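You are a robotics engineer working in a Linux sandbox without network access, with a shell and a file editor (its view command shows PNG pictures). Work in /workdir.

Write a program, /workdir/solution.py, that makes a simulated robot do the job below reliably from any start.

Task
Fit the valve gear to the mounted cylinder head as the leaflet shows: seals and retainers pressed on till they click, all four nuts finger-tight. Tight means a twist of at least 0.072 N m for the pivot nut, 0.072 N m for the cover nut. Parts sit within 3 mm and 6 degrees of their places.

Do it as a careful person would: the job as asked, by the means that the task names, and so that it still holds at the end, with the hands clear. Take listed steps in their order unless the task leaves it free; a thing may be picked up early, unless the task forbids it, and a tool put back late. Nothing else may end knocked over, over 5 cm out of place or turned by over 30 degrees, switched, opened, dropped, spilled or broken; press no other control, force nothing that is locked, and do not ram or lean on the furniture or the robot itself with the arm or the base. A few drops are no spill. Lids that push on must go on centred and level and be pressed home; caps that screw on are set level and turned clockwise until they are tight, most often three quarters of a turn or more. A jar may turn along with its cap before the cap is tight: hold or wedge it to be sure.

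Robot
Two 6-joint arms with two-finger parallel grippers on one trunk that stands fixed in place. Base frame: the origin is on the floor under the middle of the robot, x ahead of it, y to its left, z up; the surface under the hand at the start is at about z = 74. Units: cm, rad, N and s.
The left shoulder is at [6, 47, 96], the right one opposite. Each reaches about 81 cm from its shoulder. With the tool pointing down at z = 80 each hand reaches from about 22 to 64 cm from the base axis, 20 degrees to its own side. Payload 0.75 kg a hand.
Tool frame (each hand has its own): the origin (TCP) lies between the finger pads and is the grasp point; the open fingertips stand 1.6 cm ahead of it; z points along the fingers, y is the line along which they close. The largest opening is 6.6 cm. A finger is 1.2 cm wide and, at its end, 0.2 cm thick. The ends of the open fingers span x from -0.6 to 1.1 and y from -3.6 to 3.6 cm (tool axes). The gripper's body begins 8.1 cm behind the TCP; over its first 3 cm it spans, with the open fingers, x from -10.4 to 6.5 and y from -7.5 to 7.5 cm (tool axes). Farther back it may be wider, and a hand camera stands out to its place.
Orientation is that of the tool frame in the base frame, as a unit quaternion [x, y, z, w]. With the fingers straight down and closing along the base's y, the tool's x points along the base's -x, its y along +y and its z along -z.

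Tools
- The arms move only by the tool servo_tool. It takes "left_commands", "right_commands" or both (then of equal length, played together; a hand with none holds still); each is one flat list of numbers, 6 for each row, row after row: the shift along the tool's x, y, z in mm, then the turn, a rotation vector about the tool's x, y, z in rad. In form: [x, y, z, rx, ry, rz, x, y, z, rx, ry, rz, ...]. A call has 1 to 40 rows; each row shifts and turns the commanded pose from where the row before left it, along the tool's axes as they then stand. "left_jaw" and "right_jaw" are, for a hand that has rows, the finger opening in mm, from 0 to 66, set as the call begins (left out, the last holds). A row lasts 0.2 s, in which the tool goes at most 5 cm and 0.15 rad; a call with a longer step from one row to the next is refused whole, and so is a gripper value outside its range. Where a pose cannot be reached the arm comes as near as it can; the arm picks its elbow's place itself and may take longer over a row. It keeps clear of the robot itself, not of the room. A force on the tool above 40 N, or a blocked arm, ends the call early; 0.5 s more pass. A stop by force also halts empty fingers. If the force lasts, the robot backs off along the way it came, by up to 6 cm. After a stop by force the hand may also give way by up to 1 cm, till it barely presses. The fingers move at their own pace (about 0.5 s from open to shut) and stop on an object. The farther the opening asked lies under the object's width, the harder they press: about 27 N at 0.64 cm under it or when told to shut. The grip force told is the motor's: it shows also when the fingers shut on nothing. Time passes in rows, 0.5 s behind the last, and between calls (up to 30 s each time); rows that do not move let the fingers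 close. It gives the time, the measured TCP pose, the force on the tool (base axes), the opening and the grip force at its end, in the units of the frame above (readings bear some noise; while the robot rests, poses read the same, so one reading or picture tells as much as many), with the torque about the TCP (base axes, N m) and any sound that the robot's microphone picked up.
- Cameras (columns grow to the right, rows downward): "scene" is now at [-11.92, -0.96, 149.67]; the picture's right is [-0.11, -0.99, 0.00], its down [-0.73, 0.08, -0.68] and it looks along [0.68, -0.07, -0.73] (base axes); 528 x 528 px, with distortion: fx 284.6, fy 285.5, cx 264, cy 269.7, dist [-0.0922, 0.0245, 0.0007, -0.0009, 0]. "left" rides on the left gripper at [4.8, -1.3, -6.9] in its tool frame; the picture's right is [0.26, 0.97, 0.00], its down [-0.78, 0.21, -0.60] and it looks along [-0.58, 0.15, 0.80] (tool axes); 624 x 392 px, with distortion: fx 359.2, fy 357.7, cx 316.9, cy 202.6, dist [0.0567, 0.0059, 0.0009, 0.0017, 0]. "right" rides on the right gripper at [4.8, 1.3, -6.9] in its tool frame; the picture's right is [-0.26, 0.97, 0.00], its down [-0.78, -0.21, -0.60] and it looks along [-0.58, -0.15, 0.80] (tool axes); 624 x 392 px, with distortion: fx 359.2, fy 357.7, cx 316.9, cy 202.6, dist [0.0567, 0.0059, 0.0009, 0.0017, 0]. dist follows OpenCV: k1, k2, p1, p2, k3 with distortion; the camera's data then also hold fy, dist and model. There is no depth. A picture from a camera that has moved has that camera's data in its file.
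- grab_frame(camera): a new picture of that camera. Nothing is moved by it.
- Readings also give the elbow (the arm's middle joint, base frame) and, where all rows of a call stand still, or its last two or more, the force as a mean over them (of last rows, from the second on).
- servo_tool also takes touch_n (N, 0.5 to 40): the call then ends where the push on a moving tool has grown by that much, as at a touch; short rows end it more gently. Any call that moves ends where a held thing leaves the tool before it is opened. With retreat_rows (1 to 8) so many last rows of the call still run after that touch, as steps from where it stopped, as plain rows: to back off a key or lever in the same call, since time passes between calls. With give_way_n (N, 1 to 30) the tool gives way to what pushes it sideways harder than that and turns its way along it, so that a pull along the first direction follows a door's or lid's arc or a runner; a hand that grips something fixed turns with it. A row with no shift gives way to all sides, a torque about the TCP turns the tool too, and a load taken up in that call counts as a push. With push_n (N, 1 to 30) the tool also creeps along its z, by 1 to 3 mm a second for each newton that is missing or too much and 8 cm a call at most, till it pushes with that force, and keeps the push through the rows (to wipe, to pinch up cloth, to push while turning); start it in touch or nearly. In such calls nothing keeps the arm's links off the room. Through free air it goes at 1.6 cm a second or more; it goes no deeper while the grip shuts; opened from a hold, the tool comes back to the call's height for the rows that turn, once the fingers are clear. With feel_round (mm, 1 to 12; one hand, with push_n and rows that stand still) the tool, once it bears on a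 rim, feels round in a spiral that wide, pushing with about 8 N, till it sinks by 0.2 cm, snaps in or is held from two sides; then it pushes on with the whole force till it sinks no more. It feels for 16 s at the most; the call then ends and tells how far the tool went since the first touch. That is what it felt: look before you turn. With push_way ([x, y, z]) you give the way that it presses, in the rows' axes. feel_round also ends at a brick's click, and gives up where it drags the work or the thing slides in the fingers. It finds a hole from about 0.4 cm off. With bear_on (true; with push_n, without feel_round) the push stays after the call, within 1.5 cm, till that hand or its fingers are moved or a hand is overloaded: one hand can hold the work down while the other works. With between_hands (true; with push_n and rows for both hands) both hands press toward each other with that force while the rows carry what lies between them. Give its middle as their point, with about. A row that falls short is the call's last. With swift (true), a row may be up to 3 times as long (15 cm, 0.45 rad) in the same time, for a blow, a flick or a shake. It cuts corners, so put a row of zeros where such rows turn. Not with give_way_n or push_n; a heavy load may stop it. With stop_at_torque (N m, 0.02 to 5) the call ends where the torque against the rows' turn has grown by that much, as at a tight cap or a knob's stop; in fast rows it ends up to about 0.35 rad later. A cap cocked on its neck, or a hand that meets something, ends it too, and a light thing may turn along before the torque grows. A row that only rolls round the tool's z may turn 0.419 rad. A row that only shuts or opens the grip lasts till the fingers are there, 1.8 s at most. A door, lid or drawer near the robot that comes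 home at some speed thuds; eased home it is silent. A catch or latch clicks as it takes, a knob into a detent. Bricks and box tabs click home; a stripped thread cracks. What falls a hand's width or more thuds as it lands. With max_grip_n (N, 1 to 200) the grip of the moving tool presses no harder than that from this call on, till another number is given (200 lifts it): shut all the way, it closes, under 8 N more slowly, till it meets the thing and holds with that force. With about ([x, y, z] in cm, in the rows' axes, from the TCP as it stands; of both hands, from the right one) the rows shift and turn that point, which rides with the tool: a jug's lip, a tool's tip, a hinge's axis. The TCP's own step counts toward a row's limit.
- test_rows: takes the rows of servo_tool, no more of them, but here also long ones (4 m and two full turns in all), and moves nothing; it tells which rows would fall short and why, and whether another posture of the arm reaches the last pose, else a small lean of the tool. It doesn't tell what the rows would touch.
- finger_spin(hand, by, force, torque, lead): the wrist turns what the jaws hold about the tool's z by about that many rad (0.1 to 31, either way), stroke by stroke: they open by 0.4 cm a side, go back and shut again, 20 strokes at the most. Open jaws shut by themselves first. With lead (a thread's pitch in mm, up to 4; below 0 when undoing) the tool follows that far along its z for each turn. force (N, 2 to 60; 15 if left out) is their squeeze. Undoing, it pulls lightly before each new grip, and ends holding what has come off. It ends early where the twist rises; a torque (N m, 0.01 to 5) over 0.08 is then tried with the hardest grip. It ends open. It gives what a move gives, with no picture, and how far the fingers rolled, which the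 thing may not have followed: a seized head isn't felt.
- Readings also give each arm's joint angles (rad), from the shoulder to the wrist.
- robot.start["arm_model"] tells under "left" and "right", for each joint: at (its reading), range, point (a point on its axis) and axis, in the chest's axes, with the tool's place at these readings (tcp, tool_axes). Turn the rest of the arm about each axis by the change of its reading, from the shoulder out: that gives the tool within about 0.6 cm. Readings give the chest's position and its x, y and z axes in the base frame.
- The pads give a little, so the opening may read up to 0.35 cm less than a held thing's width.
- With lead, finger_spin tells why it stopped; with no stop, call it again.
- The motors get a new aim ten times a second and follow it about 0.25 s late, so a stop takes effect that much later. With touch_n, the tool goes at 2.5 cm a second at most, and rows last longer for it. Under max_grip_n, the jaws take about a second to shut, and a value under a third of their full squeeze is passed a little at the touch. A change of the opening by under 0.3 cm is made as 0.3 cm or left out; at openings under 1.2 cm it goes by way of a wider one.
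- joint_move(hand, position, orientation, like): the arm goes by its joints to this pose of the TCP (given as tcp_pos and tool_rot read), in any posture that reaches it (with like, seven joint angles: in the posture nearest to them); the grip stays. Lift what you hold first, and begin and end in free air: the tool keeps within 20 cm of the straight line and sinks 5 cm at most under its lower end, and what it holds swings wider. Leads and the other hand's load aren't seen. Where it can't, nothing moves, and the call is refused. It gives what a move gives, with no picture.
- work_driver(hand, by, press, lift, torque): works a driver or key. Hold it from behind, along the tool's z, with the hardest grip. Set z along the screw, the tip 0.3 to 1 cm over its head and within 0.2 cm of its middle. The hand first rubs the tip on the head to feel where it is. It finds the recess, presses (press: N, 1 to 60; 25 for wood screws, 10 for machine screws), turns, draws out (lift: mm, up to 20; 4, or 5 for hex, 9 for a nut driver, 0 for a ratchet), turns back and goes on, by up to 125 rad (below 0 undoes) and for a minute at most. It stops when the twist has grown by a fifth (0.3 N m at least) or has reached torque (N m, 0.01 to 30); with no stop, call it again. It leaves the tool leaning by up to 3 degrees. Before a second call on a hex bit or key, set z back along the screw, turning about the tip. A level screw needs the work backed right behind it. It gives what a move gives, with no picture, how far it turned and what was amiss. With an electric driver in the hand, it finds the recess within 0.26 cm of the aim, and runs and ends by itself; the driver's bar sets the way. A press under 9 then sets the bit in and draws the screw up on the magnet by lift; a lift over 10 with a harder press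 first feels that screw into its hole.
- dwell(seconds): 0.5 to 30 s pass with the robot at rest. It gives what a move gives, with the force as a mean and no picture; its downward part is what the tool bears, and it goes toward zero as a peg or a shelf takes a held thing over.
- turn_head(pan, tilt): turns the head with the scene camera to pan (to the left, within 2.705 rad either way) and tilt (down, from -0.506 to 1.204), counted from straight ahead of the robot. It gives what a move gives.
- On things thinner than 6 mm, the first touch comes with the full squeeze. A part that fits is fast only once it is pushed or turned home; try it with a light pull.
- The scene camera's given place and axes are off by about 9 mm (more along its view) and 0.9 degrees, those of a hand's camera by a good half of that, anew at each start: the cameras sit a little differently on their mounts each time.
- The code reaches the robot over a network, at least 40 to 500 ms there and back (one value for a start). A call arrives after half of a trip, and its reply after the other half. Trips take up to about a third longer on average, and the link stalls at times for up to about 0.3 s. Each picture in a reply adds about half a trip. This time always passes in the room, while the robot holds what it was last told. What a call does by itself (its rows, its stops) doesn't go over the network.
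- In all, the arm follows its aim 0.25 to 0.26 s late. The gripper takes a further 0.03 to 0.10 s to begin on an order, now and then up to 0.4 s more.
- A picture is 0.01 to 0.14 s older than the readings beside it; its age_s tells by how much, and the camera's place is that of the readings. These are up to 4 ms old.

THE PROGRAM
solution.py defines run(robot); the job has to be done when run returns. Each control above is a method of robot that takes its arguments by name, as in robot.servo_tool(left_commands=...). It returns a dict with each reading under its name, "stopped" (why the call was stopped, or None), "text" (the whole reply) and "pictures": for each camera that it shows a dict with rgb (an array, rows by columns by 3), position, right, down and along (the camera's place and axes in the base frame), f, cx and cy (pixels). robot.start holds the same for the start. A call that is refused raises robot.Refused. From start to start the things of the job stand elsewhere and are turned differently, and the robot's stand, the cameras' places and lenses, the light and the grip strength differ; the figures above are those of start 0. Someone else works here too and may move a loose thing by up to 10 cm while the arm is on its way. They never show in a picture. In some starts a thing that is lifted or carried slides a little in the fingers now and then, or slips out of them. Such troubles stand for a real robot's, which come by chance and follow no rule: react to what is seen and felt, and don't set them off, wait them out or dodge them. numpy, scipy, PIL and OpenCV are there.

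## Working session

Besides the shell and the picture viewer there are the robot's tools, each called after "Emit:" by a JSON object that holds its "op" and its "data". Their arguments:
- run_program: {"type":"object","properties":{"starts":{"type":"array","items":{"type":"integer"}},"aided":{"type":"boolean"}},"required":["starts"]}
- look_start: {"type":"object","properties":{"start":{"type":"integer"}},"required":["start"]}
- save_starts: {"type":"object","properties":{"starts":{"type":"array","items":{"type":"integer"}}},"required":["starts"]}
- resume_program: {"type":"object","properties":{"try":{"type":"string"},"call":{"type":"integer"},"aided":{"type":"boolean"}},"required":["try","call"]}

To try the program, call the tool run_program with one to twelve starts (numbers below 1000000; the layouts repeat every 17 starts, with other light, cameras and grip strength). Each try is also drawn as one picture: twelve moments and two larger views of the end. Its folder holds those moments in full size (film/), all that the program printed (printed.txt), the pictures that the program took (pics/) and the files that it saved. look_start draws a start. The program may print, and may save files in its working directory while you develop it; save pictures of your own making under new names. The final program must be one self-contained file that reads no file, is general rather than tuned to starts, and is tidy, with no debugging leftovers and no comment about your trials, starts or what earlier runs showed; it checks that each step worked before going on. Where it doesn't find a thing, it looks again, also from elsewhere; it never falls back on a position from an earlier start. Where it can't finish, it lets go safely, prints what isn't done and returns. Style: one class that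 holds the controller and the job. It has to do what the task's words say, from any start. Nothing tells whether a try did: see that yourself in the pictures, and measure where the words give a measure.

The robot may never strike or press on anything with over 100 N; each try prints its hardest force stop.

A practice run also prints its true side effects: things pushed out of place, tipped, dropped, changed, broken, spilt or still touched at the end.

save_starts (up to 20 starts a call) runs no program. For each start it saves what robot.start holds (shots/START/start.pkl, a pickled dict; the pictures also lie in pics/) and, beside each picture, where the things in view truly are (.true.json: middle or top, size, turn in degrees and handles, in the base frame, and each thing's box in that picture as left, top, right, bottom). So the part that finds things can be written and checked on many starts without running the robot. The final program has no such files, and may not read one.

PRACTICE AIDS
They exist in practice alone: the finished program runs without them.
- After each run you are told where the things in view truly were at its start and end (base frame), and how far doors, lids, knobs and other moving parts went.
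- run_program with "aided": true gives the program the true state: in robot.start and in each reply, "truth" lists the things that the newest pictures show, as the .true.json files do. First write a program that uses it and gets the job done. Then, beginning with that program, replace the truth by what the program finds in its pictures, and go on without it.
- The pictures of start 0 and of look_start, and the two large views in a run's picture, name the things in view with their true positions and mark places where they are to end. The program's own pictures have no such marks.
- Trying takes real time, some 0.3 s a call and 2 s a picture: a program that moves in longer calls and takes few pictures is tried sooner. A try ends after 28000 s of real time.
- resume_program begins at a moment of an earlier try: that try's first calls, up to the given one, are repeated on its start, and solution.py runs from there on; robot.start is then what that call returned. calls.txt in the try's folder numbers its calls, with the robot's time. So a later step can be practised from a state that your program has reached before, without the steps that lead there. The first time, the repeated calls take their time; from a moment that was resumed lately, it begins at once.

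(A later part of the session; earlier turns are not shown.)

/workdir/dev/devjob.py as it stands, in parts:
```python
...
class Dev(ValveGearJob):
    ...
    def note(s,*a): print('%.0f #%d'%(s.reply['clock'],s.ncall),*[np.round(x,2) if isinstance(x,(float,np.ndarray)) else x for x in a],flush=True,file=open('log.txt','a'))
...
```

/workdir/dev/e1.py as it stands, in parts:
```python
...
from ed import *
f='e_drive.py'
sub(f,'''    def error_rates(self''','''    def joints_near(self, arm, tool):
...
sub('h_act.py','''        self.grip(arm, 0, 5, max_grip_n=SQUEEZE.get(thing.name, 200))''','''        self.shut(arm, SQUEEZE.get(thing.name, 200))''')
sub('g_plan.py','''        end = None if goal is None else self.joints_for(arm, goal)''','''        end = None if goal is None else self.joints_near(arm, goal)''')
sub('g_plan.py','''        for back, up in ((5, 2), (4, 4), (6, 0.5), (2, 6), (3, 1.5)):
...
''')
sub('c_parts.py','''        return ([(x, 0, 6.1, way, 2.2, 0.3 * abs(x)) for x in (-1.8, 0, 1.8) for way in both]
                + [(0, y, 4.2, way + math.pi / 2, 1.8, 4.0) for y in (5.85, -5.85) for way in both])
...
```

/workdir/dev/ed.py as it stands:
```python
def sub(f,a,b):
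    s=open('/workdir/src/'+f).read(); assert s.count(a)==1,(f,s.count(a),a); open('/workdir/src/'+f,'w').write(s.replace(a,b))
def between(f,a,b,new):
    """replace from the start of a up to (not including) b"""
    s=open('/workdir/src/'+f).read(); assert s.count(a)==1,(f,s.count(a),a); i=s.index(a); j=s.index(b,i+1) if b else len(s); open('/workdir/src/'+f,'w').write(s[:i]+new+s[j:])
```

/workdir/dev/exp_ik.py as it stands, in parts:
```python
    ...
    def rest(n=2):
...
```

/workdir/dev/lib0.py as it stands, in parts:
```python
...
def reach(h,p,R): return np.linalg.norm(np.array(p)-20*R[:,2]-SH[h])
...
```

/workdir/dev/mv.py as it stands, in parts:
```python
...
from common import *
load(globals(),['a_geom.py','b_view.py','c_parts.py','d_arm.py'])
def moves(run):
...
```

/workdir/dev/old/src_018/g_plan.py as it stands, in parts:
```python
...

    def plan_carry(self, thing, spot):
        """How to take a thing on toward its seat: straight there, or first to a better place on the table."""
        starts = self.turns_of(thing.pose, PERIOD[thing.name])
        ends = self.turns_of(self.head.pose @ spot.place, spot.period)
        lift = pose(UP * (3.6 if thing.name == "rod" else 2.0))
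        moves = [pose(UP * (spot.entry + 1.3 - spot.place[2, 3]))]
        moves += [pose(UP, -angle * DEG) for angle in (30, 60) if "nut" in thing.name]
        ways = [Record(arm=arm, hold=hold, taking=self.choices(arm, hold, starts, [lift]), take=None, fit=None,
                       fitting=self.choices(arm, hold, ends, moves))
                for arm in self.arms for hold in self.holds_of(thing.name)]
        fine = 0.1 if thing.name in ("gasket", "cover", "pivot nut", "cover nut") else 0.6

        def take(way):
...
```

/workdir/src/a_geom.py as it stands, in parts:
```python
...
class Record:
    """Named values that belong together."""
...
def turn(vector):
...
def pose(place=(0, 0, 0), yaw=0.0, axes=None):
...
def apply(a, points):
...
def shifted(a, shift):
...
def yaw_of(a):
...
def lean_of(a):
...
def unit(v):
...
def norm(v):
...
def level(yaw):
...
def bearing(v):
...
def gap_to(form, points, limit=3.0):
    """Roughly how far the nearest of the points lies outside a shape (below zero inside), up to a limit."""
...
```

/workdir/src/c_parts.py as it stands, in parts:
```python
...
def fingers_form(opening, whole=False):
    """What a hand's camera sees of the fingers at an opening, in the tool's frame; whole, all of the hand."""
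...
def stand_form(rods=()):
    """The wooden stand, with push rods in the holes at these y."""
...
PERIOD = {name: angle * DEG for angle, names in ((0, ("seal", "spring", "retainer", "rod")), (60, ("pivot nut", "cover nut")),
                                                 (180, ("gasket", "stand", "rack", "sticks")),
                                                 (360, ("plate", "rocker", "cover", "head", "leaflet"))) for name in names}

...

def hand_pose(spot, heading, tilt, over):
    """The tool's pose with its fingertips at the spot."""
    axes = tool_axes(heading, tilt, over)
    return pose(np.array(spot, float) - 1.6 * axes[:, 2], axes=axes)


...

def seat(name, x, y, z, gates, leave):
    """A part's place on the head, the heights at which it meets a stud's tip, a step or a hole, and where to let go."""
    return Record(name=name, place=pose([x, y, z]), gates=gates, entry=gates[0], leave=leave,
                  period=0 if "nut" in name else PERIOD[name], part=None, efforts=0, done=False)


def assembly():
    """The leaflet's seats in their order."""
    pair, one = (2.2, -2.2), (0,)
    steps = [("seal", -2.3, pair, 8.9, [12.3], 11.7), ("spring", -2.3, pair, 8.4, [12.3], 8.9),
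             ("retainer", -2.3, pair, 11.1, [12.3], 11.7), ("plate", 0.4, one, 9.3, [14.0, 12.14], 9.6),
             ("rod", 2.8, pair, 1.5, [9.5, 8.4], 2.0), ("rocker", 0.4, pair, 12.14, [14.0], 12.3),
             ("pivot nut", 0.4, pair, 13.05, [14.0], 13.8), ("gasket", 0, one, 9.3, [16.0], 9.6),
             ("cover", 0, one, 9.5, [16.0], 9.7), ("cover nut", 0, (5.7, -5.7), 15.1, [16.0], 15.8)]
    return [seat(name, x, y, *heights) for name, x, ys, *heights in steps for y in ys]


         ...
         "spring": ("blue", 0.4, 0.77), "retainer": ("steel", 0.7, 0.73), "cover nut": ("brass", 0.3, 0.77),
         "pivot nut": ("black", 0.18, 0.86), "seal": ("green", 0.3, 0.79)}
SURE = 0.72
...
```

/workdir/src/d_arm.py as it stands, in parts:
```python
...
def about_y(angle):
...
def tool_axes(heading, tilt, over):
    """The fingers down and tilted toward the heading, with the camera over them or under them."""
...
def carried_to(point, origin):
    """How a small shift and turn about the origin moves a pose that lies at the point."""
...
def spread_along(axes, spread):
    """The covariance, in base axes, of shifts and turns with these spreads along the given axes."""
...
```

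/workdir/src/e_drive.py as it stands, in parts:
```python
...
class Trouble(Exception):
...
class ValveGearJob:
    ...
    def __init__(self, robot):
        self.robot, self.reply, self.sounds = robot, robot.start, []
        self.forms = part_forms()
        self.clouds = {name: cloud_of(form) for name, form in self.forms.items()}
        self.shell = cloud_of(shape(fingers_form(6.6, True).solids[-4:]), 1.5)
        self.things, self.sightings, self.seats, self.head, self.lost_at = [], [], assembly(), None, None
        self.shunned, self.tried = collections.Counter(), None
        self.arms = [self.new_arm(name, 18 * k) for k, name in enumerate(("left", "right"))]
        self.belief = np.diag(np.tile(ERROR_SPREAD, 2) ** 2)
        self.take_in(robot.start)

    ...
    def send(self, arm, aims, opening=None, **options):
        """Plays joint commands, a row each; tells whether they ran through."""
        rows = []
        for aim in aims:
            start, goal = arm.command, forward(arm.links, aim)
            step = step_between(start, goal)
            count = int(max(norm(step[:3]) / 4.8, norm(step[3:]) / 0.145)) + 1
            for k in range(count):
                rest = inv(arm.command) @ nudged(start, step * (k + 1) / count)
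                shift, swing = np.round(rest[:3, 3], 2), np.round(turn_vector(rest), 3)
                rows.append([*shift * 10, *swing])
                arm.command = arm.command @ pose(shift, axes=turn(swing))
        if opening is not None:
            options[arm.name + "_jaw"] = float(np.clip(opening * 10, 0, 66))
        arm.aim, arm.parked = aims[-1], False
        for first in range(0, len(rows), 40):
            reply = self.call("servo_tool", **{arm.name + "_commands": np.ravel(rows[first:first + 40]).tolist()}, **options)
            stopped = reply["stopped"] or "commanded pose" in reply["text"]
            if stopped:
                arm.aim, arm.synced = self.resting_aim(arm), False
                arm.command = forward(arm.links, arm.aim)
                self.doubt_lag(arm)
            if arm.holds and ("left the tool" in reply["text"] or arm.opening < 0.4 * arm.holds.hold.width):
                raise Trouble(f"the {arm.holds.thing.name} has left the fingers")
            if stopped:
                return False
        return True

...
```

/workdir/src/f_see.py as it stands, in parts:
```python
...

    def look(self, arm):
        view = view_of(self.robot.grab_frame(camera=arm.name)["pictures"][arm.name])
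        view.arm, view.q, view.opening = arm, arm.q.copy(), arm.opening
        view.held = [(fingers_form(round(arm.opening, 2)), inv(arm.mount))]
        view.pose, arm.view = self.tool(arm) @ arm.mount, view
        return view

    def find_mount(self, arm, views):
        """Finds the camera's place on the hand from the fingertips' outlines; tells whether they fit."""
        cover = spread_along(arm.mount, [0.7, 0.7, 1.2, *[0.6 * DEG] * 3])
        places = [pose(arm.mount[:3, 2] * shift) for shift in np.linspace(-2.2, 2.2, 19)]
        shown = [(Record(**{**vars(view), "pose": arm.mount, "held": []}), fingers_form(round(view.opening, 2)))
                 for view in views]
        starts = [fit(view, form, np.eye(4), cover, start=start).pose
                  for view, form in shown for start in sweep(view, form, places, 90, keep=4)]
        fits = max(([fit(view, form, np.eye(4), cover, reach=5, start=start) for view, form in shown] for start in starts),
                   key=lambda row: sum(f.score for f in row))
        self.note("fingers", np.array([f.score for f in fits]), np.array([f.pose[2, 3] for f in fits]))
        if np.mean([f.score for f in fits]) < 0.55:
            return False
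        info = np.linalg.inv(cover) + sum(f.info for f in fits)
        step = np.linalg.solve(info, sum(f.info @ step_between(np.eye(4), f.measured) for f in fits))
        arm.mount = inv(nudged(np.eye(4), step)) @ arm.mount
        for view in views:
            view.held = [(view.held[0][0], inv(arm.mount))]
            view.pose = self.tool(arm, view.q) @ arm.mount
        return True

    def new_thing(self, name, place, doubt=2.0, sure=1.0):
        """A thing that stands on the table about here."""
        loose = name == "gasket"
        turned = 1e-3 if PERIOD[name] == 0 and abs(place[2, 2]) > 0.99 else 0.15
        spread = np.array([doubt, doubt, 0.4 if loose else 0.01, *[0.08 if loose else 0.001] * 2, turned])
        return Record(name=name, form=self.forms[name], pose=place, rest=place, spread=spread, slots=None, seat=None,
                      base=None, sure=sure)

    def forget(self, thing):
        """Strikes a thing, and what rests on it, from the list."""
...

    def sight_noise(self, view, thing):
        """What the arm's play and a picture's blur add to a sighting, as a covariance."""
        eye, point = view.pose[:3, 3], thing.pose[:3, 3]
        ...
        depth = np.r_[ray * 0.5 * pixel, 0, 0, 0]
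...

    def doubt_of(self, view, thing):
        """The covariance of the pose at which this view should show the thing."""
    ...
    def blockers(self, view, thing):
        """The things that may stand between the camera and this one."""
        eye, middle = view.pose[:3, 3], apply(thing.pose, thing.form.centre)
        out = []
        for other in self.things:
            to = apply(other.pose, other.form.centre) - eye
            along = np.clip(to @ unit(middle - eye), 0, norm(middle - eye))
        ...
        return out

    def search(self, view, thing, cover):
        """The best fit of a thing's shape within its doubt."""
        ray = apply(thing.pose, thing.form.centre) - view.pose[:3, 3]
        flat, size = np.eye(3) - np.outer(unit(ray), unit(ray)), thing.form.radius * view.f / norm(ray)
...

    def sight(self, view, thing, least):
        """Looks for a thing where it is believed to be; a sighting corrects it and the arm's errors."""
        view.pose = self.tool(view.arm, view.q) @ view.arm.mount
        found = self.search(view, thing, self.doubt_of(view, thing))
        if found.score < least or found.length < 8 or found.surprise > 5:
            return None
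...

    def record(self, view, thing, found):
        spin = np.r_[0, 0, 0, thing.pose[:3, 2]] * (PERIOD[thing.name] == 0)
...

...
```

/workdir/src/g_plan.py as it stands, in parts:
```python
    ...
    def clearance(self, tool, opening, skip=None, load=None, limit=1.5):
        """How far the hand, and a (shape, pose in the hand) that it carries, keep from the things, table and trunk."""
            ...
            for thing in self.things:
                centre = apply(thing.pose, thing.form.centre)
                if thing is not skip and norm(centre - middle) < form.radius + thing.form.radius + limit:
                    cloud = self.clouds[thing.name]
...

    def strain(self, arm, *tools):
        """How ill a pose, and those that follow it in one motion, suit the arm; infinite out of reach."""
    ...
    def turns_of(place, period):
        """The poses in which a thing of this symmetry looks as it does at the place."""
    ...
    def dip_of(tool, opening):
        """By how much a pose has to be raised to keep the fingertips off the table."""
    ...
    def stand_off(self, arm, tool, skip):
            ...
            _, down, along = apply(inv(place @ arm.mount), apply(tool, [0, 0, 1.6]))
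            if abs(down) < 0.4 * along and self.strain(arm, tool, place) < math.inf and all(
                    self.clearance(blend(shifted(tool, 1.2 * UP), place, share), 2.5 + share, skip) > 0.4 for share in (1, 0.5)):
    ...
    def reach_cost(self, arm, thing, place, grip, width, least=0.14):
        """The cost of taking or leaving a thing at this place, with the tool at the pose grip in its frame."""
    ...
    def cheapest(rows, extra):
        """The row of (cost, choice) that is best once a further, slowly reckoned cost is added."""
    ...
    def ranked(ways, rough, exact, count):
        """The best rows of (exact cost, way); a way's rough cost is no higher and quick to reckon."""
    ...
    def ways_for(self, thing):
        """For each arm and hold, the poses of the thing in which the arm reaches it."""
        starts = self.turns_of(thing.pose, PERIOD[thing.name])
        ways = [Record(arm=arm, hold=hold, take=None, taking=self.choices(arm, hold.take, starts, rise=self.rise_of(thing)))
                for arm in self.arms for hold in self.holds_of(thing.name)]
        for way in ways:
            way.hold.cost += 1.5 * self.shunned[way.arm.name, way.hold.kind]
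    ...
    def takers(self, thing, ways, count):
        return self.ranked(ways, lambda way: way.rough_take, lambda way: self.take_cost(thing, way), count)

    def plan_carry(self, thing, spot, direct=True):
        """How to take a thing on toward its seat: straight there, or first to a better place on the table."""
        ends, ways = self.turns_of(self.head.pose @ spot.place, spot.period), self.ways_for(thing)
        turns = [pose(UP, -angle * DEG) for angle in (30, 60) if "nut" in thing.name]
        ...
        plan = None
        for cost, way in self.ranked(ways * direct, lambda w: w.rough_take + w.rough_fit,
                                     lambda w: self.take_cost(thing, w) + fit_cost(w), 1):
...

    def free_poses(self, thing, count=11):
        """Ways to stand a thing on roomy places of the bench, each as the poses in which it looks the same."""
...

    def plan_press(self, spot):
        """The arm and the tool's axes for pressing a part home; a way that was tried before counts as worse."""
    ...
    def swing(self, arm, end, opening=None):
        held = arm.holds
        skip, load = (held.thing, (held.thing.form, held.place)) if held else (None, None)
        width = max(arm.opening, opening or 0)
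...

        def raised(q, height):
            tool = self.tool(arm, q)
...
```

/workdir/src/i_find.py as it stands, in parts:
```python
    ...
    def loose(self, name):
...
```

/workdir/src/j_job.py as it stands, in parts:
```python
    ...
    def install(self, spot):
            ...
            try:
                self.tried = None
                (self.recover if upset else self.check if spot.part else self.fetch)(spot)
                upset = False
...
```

```bash
cd /workdir; cat > dev/e2.py <<'EOF'
import sys; sys.path.insert(0,'dev')
from ed import *
# ---- parts
f='c_parts.py'
sub(f,'''                                                 (180, ("gasket", "stand", "rack", "sticks")),
                                                 (360, ("plate", "rocker", "cover", "head", "leaflet"))) for name in names}''',
'''                                                 (180, ("gasket", "stand", "sticks")),
                                                 (360, ("plate", "rocker", "cover", "rack", "head", "leaflet")))
          for name in names}

# The turns about its x axis, in degrees, after which a part that has toppled comes to rest.
TOPPLED = {"seal": (90,), "spring": (90,), "retainer": (180,), "plate": (180, 153, -153), "rod": (90,),
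           "rocker": (90, -90, 180), "pivot nut": (90,), "cover nut": (180, 105)}
TWO_ENDED = ("seal", "spring", "rod", "pivot nut")


def stances_of(name, form, toppled):
    """The poses in which a thing can lie on the bench, with its middle over the origin."""
    stances = []
    for angle in (0,) * (name != "rod") + TOPPLED.get(name, ()) * toppled:
        axes = turn([angle * DEG, 0, 0])
        height = 0.5 * (name == "gasket") - (form.corners @ axes[2]).min()
        stances.append(pose([*-(axes @ form.centre)[:2], height], axes=axes))
    return stances


def middle_of(thing):
    return apply(thing.pose, thing.form.centre)


def has_toppled(thing):
    return not thing.seat and lean_of(thing.pose) > 1''')
sub(f,'''def hand_pose(''','''def pinches_of(name):
    """Where a toppled part can be pinched: (point, the line along which the fingers close, width)."""
    if name == "rocker":
        return [([0, 0, 0.45], level(math.pi / 2), 1.7), ([0, 0, 0.45], UP, 0.9)]
    if name == "plate":
        return [([1.11, 0, 0.1], level(0), 4.3)]
    height, width = {"seal": (0.45, 1.3), "spring": (1.5, 2.3), "retainer": (0.68, 2.4), "pivot nut": (0.6, 1.6),
                     "cover nut": (0.45, 1.65)}[name]
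    return [([0, 0, height], level(angle * DEG), width) for angle in range(0, 180, 20)]


def hand_pose(''')
sub(f,'''def seat(name, x, y, z, gates, leave):
    """A part's place on the head, the heights at which it meets a stud's tip, a step or a hole, and where to let go."""
    return Record(name=name, place=pose([x, y, z]), gates=gates, entry=gates[0], leave=leave,''','''def seat(name, base, x, y, z, gates, leave):
    """A part's place on a base, the heights at which it meets a stud's tip, a step or a hole, and where to let go."""
    return Record(name=name, base=base, place=pose([x, y, z]), gates=gates, entry=gates[0], leave=leave,''')
sub(f,'def assembly():','def assembly(head):')
sub(f,'seat(name, x, y, *heights)','seat(name, head, x, y, *heights)')
sub(f,'''"seal": ("green", 0.3, 0.79)}''','''"seal": ("green", 0.3, 0.79), "rod": ("steel", 0.4, 0.8)}''')
f='d_arm.py'
sub(f,'''self.things, self.sightings, self.seats, self.head, self.lost_at = [], [], assembly(), None, None
        self.shunned, self.tried = collections.Counter(), None''','''self.things, self.sightings, self.seats, self.head = [], [], assembly(None), None
        self.shunned, self.tried, self.lost_at, self.dropped = collections.Counter(), None, None, set()''')
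f='e_drive.py'
sub(f,'''                raise Trouble(f"the {arm.holds.thing.name} has left''','''                self.tried = None
                raise Trouble(f"the {arm.holds.thing.name} has left''')
# ---- seeing
f='f_see.py'
sub(f,'''    def look(self, arm):
''','''    def look(self, arm):
        """A hand's view; it also tells how a held thing lies in the fingers."""
''')
sub(f,'''        view.pose, arm.view = self.tool(arm) @ arm.mount, view
        return view
''','''        view.pose, arm.view = self.tool(arm) @ arm.mount, view
        if arm.holds:
            view.shows_load = self.in_hand(view)
            view.held.append((arm.holds.thing.form, inv(arm.mount) @ arm.holds.place))
        return view

    def in_hand(self, view):
        """Finds how the held thing lies between the fingers; tells whether the picture shows it."""
        held, best = view.arm.holds, None
        tool, scale = self.tool(view.arm, view.q), min(held.thing.form.radius, 2)
        held.thing.pose = tool @ held.place
        carry = carried_to(held.thing.pose[:3, 3], apply(tool, [0, 0, 1.4]))
        for shift, swing in ((0.1, 1.5), (0.4, 6.0), (0.5, 15.0)):
            spread = np.r_[shift, 0.03, shift, np.array([0.5, swing, 0.5]) * DEG * scale]
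            found = self.search(view, held.thing, carry @ spread_along(tool, spread) @ carry.T)
            if best is None or found.score > best.score + 0.08:
                best = found
            if best.score > (0.6 if swing < 2 else 0.5) and best.surprise < 3:
                break
        if best.score > 0.35:
            held.place = inv(tool) @ best.pose
        return best.score > 0.35
''')
between(f,'''        loose = name == "gasket"''','''        return Record(name=name, form''','''        toppled = lean_of(place) > 1
        height, tilt = (0.4, 0.08) if name == "gasket" else (0.05, 0.06) if toppled else (0.01, 0.001)
        turned = 1e-3 if PERIOD[name] == 0 and abs(place[2, 2]) > 0.99 else 0.15
        spread = np.array([doubt, doubt, height, tilt, tilt, turned])
''')
sub(f,'''    def sight_noise(''','''    def lose(self, thing, dropped):
        """Notes that a thing has to be found anew, and whether it may have toppled."""
        self.forget(thing)
        self.lost_at = middle_of(thing)
        if dropped:
            self.dropped.add(thing.name)

    def sight_noise(''')
sub(f,'''        eye, middle = view.pose[:3, 3], apply(thing.pose, thing.form.centre)
        out = []
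        for other in self.things:
            to = apply(other.pose, other.form.centre) - eye''','''        eye, middle = view.pose[:3, 3], middle_of(thing)
        out = []
        for other in self.things:
            to = middle_of(other) - eye''')
sub(f,'''        ray = apply(thing.pose, thing.form.centre) - view.pose[:3, 3]''','''        ray = middle_of(thing) - view.pose[:3, 3]''')
sub(f,'''        found = self.search(view, thing, self.doubt_of(view, thing))
''','''        if thing.name == "stand":
            thing.form = stand_form([rod.offset[1, 3] for rod in self.things if rod.base is thing])
        found = self.search(view, thing, self.doubt_of(view, thing))
''')
sub(f,'''    def record(self''','''    def pose_in(self, view, thing):
        """The pose of the head or the stand as this very view shows it."""
        found = self.sight(view, thing, 0.3)
        return found.pose if found else thing.pose

    def record(self''')
# ---- planning
f='g_plan.py'
sub(f,'''                centre = apply(thing.pose, thing.form.centre)
                if thing is not skip and norm(centre - middle) <''','''                if thing is not skip and norm(middle_of(thing) - middle) <''')
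sub(f,'''    def strain(self''','''    def room(self, arm, tool, opening, limit=1.5):
        """The clearance of a hand with what it now holds."""
        held = arm.holds
        if not held:
            return self.clearance(tool, opening, limit=limit)
        low = apply(tool @ held.place, held.thing.form.corners)[:, 2].min() - TABLE
        return min(self.clearance(tool, arm.opening, held.thing, (held.thing.form, held.place), limit), low + 0.5)

    def strain(self''')
sub(f,'abs(down) < 0.4 * along','abs(down) < 0.44 * along')
sub(f,'''        starts = self.turns_of(thing.pose, PERIOD[thing.name])
''','''        starts = self.turns_of(thing.pose, PERIOD[thing.name])
        if has_toppled(thing):
            starts += [start @ pose(2 * thing.form.centre, axes=turn([math.pi, 0, 0])) for start in starts]
''')
sub(f,'''    def plan_carry(self, thing, spot, direct=True):
        """How to take a thing on toward its seat: straight there, or first to a better place on the table."""
''','''    def plan_carry(self, thing, spot):
        """How to take a thing on toward its seat: straight there, or first to a better place or stance."""
        if has_toppled(thing) and thing.name != "rod":
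            return self.plan_righting(thing)
''')
sub(f,'self.ranked(ways * direct, lambda','self.ranked(ways, lambda')
between(f,'''    def free_poses(self''','''    def plan_press(''','''    def footprints(self, thing):
        """Points on the bench that other things stand on or over."""
        points = np.vstack([apply(other.pose, self.clouds[other.name][::5]) for other in self.things if other is not thing])
        return points * [1, 1, 0] + (TABLE + 0.1) * UP

    def free_places(self, thing, count):
        """The roomiest places of the bench for a thing, not far from the middle of the arms' reach."""
        taken, rows, chosen = self.footprints(thing), [], []
        radius = np.linalg.norm(thing.form.corners[:, :2], axis=1).max()
        for x, y in itertools.product(np.arange(radius - 23, 10, 1.5), np.arange(radius - 38, 38 - radius, 2)):
            place = apply(self.head.pose, [x, y, 0]) * [1, 1, 0] + TABLE * UP
            room = np.linalg.norm(taken - place, axis=1).min() - 0.75 * radius
            if room > 0.8 and max(-x, abs(y) - 5) > 9 + 0.7 * radius:
                rows.append((min(room, 4.0) - 0.08 * abs(place[1]) - 0.1 * abs(place[0] - 37), place))
        for _, place in sorted(rows, key=lambda row: -row[0]):
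            if len(chosen) < count and all(norm(place - other) > 4 for other in chosen):
                chosen.append(place)
        return chosen

    def free_holes(self):
        """The stand's empty holes, as seats."""
        return [seat("rod", stand, 0, y, 0.4, [3.0], 0.6) for stand in self.things if stand.name == "stand" for y in (2, -2)
                if not any(rod.base is stand and rod.offset[1, 3] * y > 0 for rod in self.things)]

    def free_poses(self, thing):
        """Ways to leave a thing for a while, each as the poses in which it looks the same."""
        yaws = np.arange(0, PERIOD[thing.name] or 1e-3, 15 * DEG)
        if thing.name == "rod":
            poses = [hole.base.pose @ hole.place for hole in self.free_holes()]
        elif thing.name == "gasket":
            poses = [sticks.pose @ pose(0.8 * UP, yaw) for sticks in self.things if sticks.name == "sticks" for yaw in yaws]
        else:
            taken = self.footprints(thing)
            poses = [pose(place, yaw) for place in self.free_places(thing, 11) for yaw in yaws]
            poses = [place for place in poses if gap_to(thing.form, apply(inv(place), taken), 1.0) > 0.8]
        return [self.turns_of(place, PERIOD[thing.name] or 20 * DEG) for place in poses]

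    def plan_righting(self, thing):
        """How to pinch a toppled part so that the hand can then turn it upright, or nearly."""
        rows, places = [], self.free_places(thing, 5)
        for arm, (point, line, width), side, tilt, over in itertools.product(
                self.arms, pinches_of(thing.name), (1, -1), np.array([10, 20, 30, 35, 40, 45]) * DEG, (0, 1)):
            across = thing.pose[:3, :3] @ line
            axes = tool_axes(bearing(across) + side * math.pi / 2, tilt, over)
            tool = pose(apply(thing.pose, point) - 1.1 * axes[:, 2], axes=axes)
            tool = shifted(tool, self.dip_of(tool, width) * UP)
            grip, kind = inv(thing.pose) @ tool, (round(yaw_of(tool @ pose(axes=about_y(math.pi)))), over)
            left = max(self.slant_in_hand(thing, grip)[0] - 55 * DEG, 0)
            if abs(across[2]) < 0.25:
                cost = self.strain(arm, tool, shifted(tool, 1.8 * UP)) + tilt + 1.5 * self.shunned[arm.name, kind]
                hold = Record(place=grip, take=grip, width=width, span=width, kind=kind)
                rows.append((cost + (left / (30 * DEG)) ** 2, Record(arm=arm, hold=hold, start=thing.pose, end=None,
                                                                     final=False, left=left)))

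        def further(plan):
            cost = self.reach_cost(plan.arm, thing, thing.pose, plan.hold.place, plan.hold.width)
            if cost < math.inf:
                cost += self.plan_release(plan.arm, thing, plan.hold.place, plan.hold.width, places)[0]
            return cost - (plan.left / (30 * DEG)) ** 2

        cost, plan = self.cheapest(sorted(rows, key=lambda row: row[0]), further)
        return plan and Record(**vars(plan), cost=cost)

    @staticmethod
    def slant_in_hand(thing, grip):
        """By what angle, and about which of the tool's axes, a held part leans when the fingers point down."""
        top = grip[2, :3] * (-np.sign(grip[2, 2]) if thing.name in TWO_ENDED else 1)
        return math.acos(np.clip(-top[2], -1, 1)), unit(np.cross(-UP, top))

    def plan_release(self, arm, thing, grip, width, places):
        """The cost and the tool's pose for letting a part go low over the bench, as upright as the hand can hold it."""
        (slant, axis), rows = self.slant_in_hand(thing, grip), []
        for tilt in np.unique(np.minimum(np.arange(30, 66, 5) * DEG, slant)):
            tool = pose(axes=tool_axes(0, 0, 0) @ turn(-axis * tilt))
            part = apply(tool @ inv(grip), thing.form.corners)
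            low = min(part[:, 2].min(), apply(tool, fingers_form(round(width + 1.2, 1)).corners)[:, 2].min(),
                      apply(tool, self.shell)[:, 2].min() - 1.0) - 0.15
            tool, fall = shifted(tool, [*-part.mean(0)[:2], -low]), part[:, 2].min() - low
            for place, yaw in itertools.product(places * bool(fall < 3), np.arange(0, 360, 20) * DEG):
                at = pose(place, yaw) @ tool
                cost = self.strain(arm, at, shifted(at, -2.5 * at[:3, 2]), shifted(at, 2 * UP))
                rows.append((cost + ((slant - tilt) / (30 * DEG)) ** 2 + 0.5 * fall, at))

        def crowding(at):
            gap = self.clearance(at, width + 1.2, thing, (thing.form, inv(grip)), 0.5)
            return 0.0 if gap >= 0.5 else math.inf

        return self.cheapest(sorted(rows, key=lambda row: row[0]), crowding)

    def within_reach(self, thing, spot, place):
        """Whether, when its turn comes, a hand can take a part from this place, and from a little beside it too."""
        things, earlier = self.things, self.seats[:self.seats.index(spot)]
        gone = {other.name for other in earlier} - {spot.name}
        self.things = [other for other in things if other is not thing and (other.seat or other.name not in gone)]
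        self.things += [self.new_thing(other.name, self.head.pose @ other.place) for other in earlier if not other.part]
        fine = all(self.plan_carry(self.new_thing(thing.name, shifted(place, 0.5 * way)), spot)
                   for way in (level(bearing((self.head.pose - place)[:2, 3])), level(0)))
        self.things = things
        return fine

    def pushers(self):
        """What can push a part: shut fingers, a rod in the hand, or one that is first taken from the stand."""
        out, foot = [], pose(0.25 * UP)
        for arm in self.arms:
            if arm.holds:
                load = (arm.holds.thing.form, arm.holds.place)
                out.append(Record(arm=arm, grip=foot @ inv(arm.holds.place), load=load, rod=None, cost=0.0))
            else:
                out += [Record(arm=arm, grip=hand_pose((0.2 + 0.56 * math.sin(tilt)) * UP, 0, tilt, over), load=None,
                               rod=None, cost=tilt + 0.5 * (1 - over))
                        for tilt in np.arange(0, 51, 10) * DEG for over in (0, 1)]
        for rod in [rod for rod in self.loose("rod") if rod.base and not any(arm.holds for arm in self.arms)]:
            out += [Record(arm=way.arm, grip=foot @ way.hold.place, load=(rod.form, inv(way.hold.place)), rod=rod,
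                           cost=cost + 2 + 0.5 * way.hold.slant, hold=way.hold, start=way.take[1])
                    for cost, way in self.takers(rod, self.ways_for(rod), 44)]
        return out

    def plan_push(self, thing, pushers, way, length):
        """The cost and the means for pushing a part so far along this way."""
        middle = middle_of(thing) * [1, 1, 0] + TABLE * UP
        points = apply(thing.pose, self.clouds[thing.name]) - middle
        behind = 1.3 - (points @ way)[np.abs(points @ np.cross(way, UP)) < 0.6].min()
        shift, rows = (length + 0.8) * way, []
        for pusher, place in itertools.product(pushers, self.turns_of(pose(middle - behind * way), 15 * DEG)):
            tool = place @ pusher.grip
            cost = self.strain(pusher.arm, tool, shifted(tool, shift), shifted(tool, 3.5 * UP))
            rows.append((pusher.cost + cost, Record(**vars(pusher), place=place, shift=shift)))

        def crowding(push):
            gap = 1.0
            for share, up in ((0, 0), (1, 0), (0.5, 0), (0, 2)):
                tool = shifted(push.place @ push.grip, share * shift + up * UP)
                gap = self.clearance(tool, 0.6 if push.load else 0, thing if share else push.rod, push.load, gap)
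                if gap < 0.3:
                    return math.inf
            return 5 * (1 - gap) ** 2

        return self.cheapest(sorted(rows, key=lambda row: row[0]), crowding)

    def plan_shove(self, thing, spot):
        """The next push on the shortest free way to a place where a hand can take the part, or None."""
        others = np.vstack([apply(other.pose, self.clouds[other.name]) for other in self.things if other is not thing])
        pushers, ways = self.pushers(), [level(yaw_of(self.head.pose) + k * math.pi / 8) for k in range(16)]

        def gap(shift):
            return gap_to(thing.form, apply(inv(shifted(thing.pose, shift)), others), 0.6)

        least, front = gap(0 * UP) - 0.1, self.head.pose[0, 3] - 23 + thing.form.radius
        for distance in np.arange(1.5, 16, 1.5):
            ways = [way for way in ways if gap(distance * way) > least and middle_of(thing)[0] + distance * way[0] > front]
            for way in [way for way in ways if self.within_reach(thing, spot, shifted(thing.pose, distance * way))]:
                cost, push = self.plan_push(thing, pushers, way, min(distance + 0.5, 3.5))
                self.note("  shove option", distance, round(bearing(way) / DEG), cost)
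                ways = [other for other in ways if other is not way]
                yield cost + 0.3 * distance, push

''')
between(f,'''        held = arm.holds
        skip, load''','''        def raised(''','''        held, width = arm.holds, max(arm.opening, opening or 0)

        def gap(q):
            return self.room(arm, self.tool(arm, q), width, 2.0)

''')
EOF
python3 dev/e2.py
```

```text
Traceback (most recent call last):
  File "/workdir/dev/e2.py", line 54, in <module>
    sub(f,'''self.things, self.sightings, self.seats, self.head, self.lost_at = [], [], assembly(), None, None
    ~~~^^^^^^^^^^^^^^^^^^^^^^^^^^^^^^^^^^^^^^^^^^^^^^^^^^^^^^^^^^^^^^^^^^^^^^^^^^^^^^^^^^^^^^^^^^^^^^^^^^^^^^^
  File "/workdir/dev/ed.py", line 2, in sub
    s=open('/workdir/src/'+f).read(); assert s.count(a)==1,(f,s.count(a),a); open('/workdir/src/'+f,'w').write(s.replace(a,b))
                                             ^^^^^^^^^^^^^
AssertionError: ('d_arm.py', 0, 'self.things, self.sightings, self.seats, self.head, self.lost_at = [], [], assembly(), None, None\n        self.shunned, self.tried = collections.Counter(), None')
```

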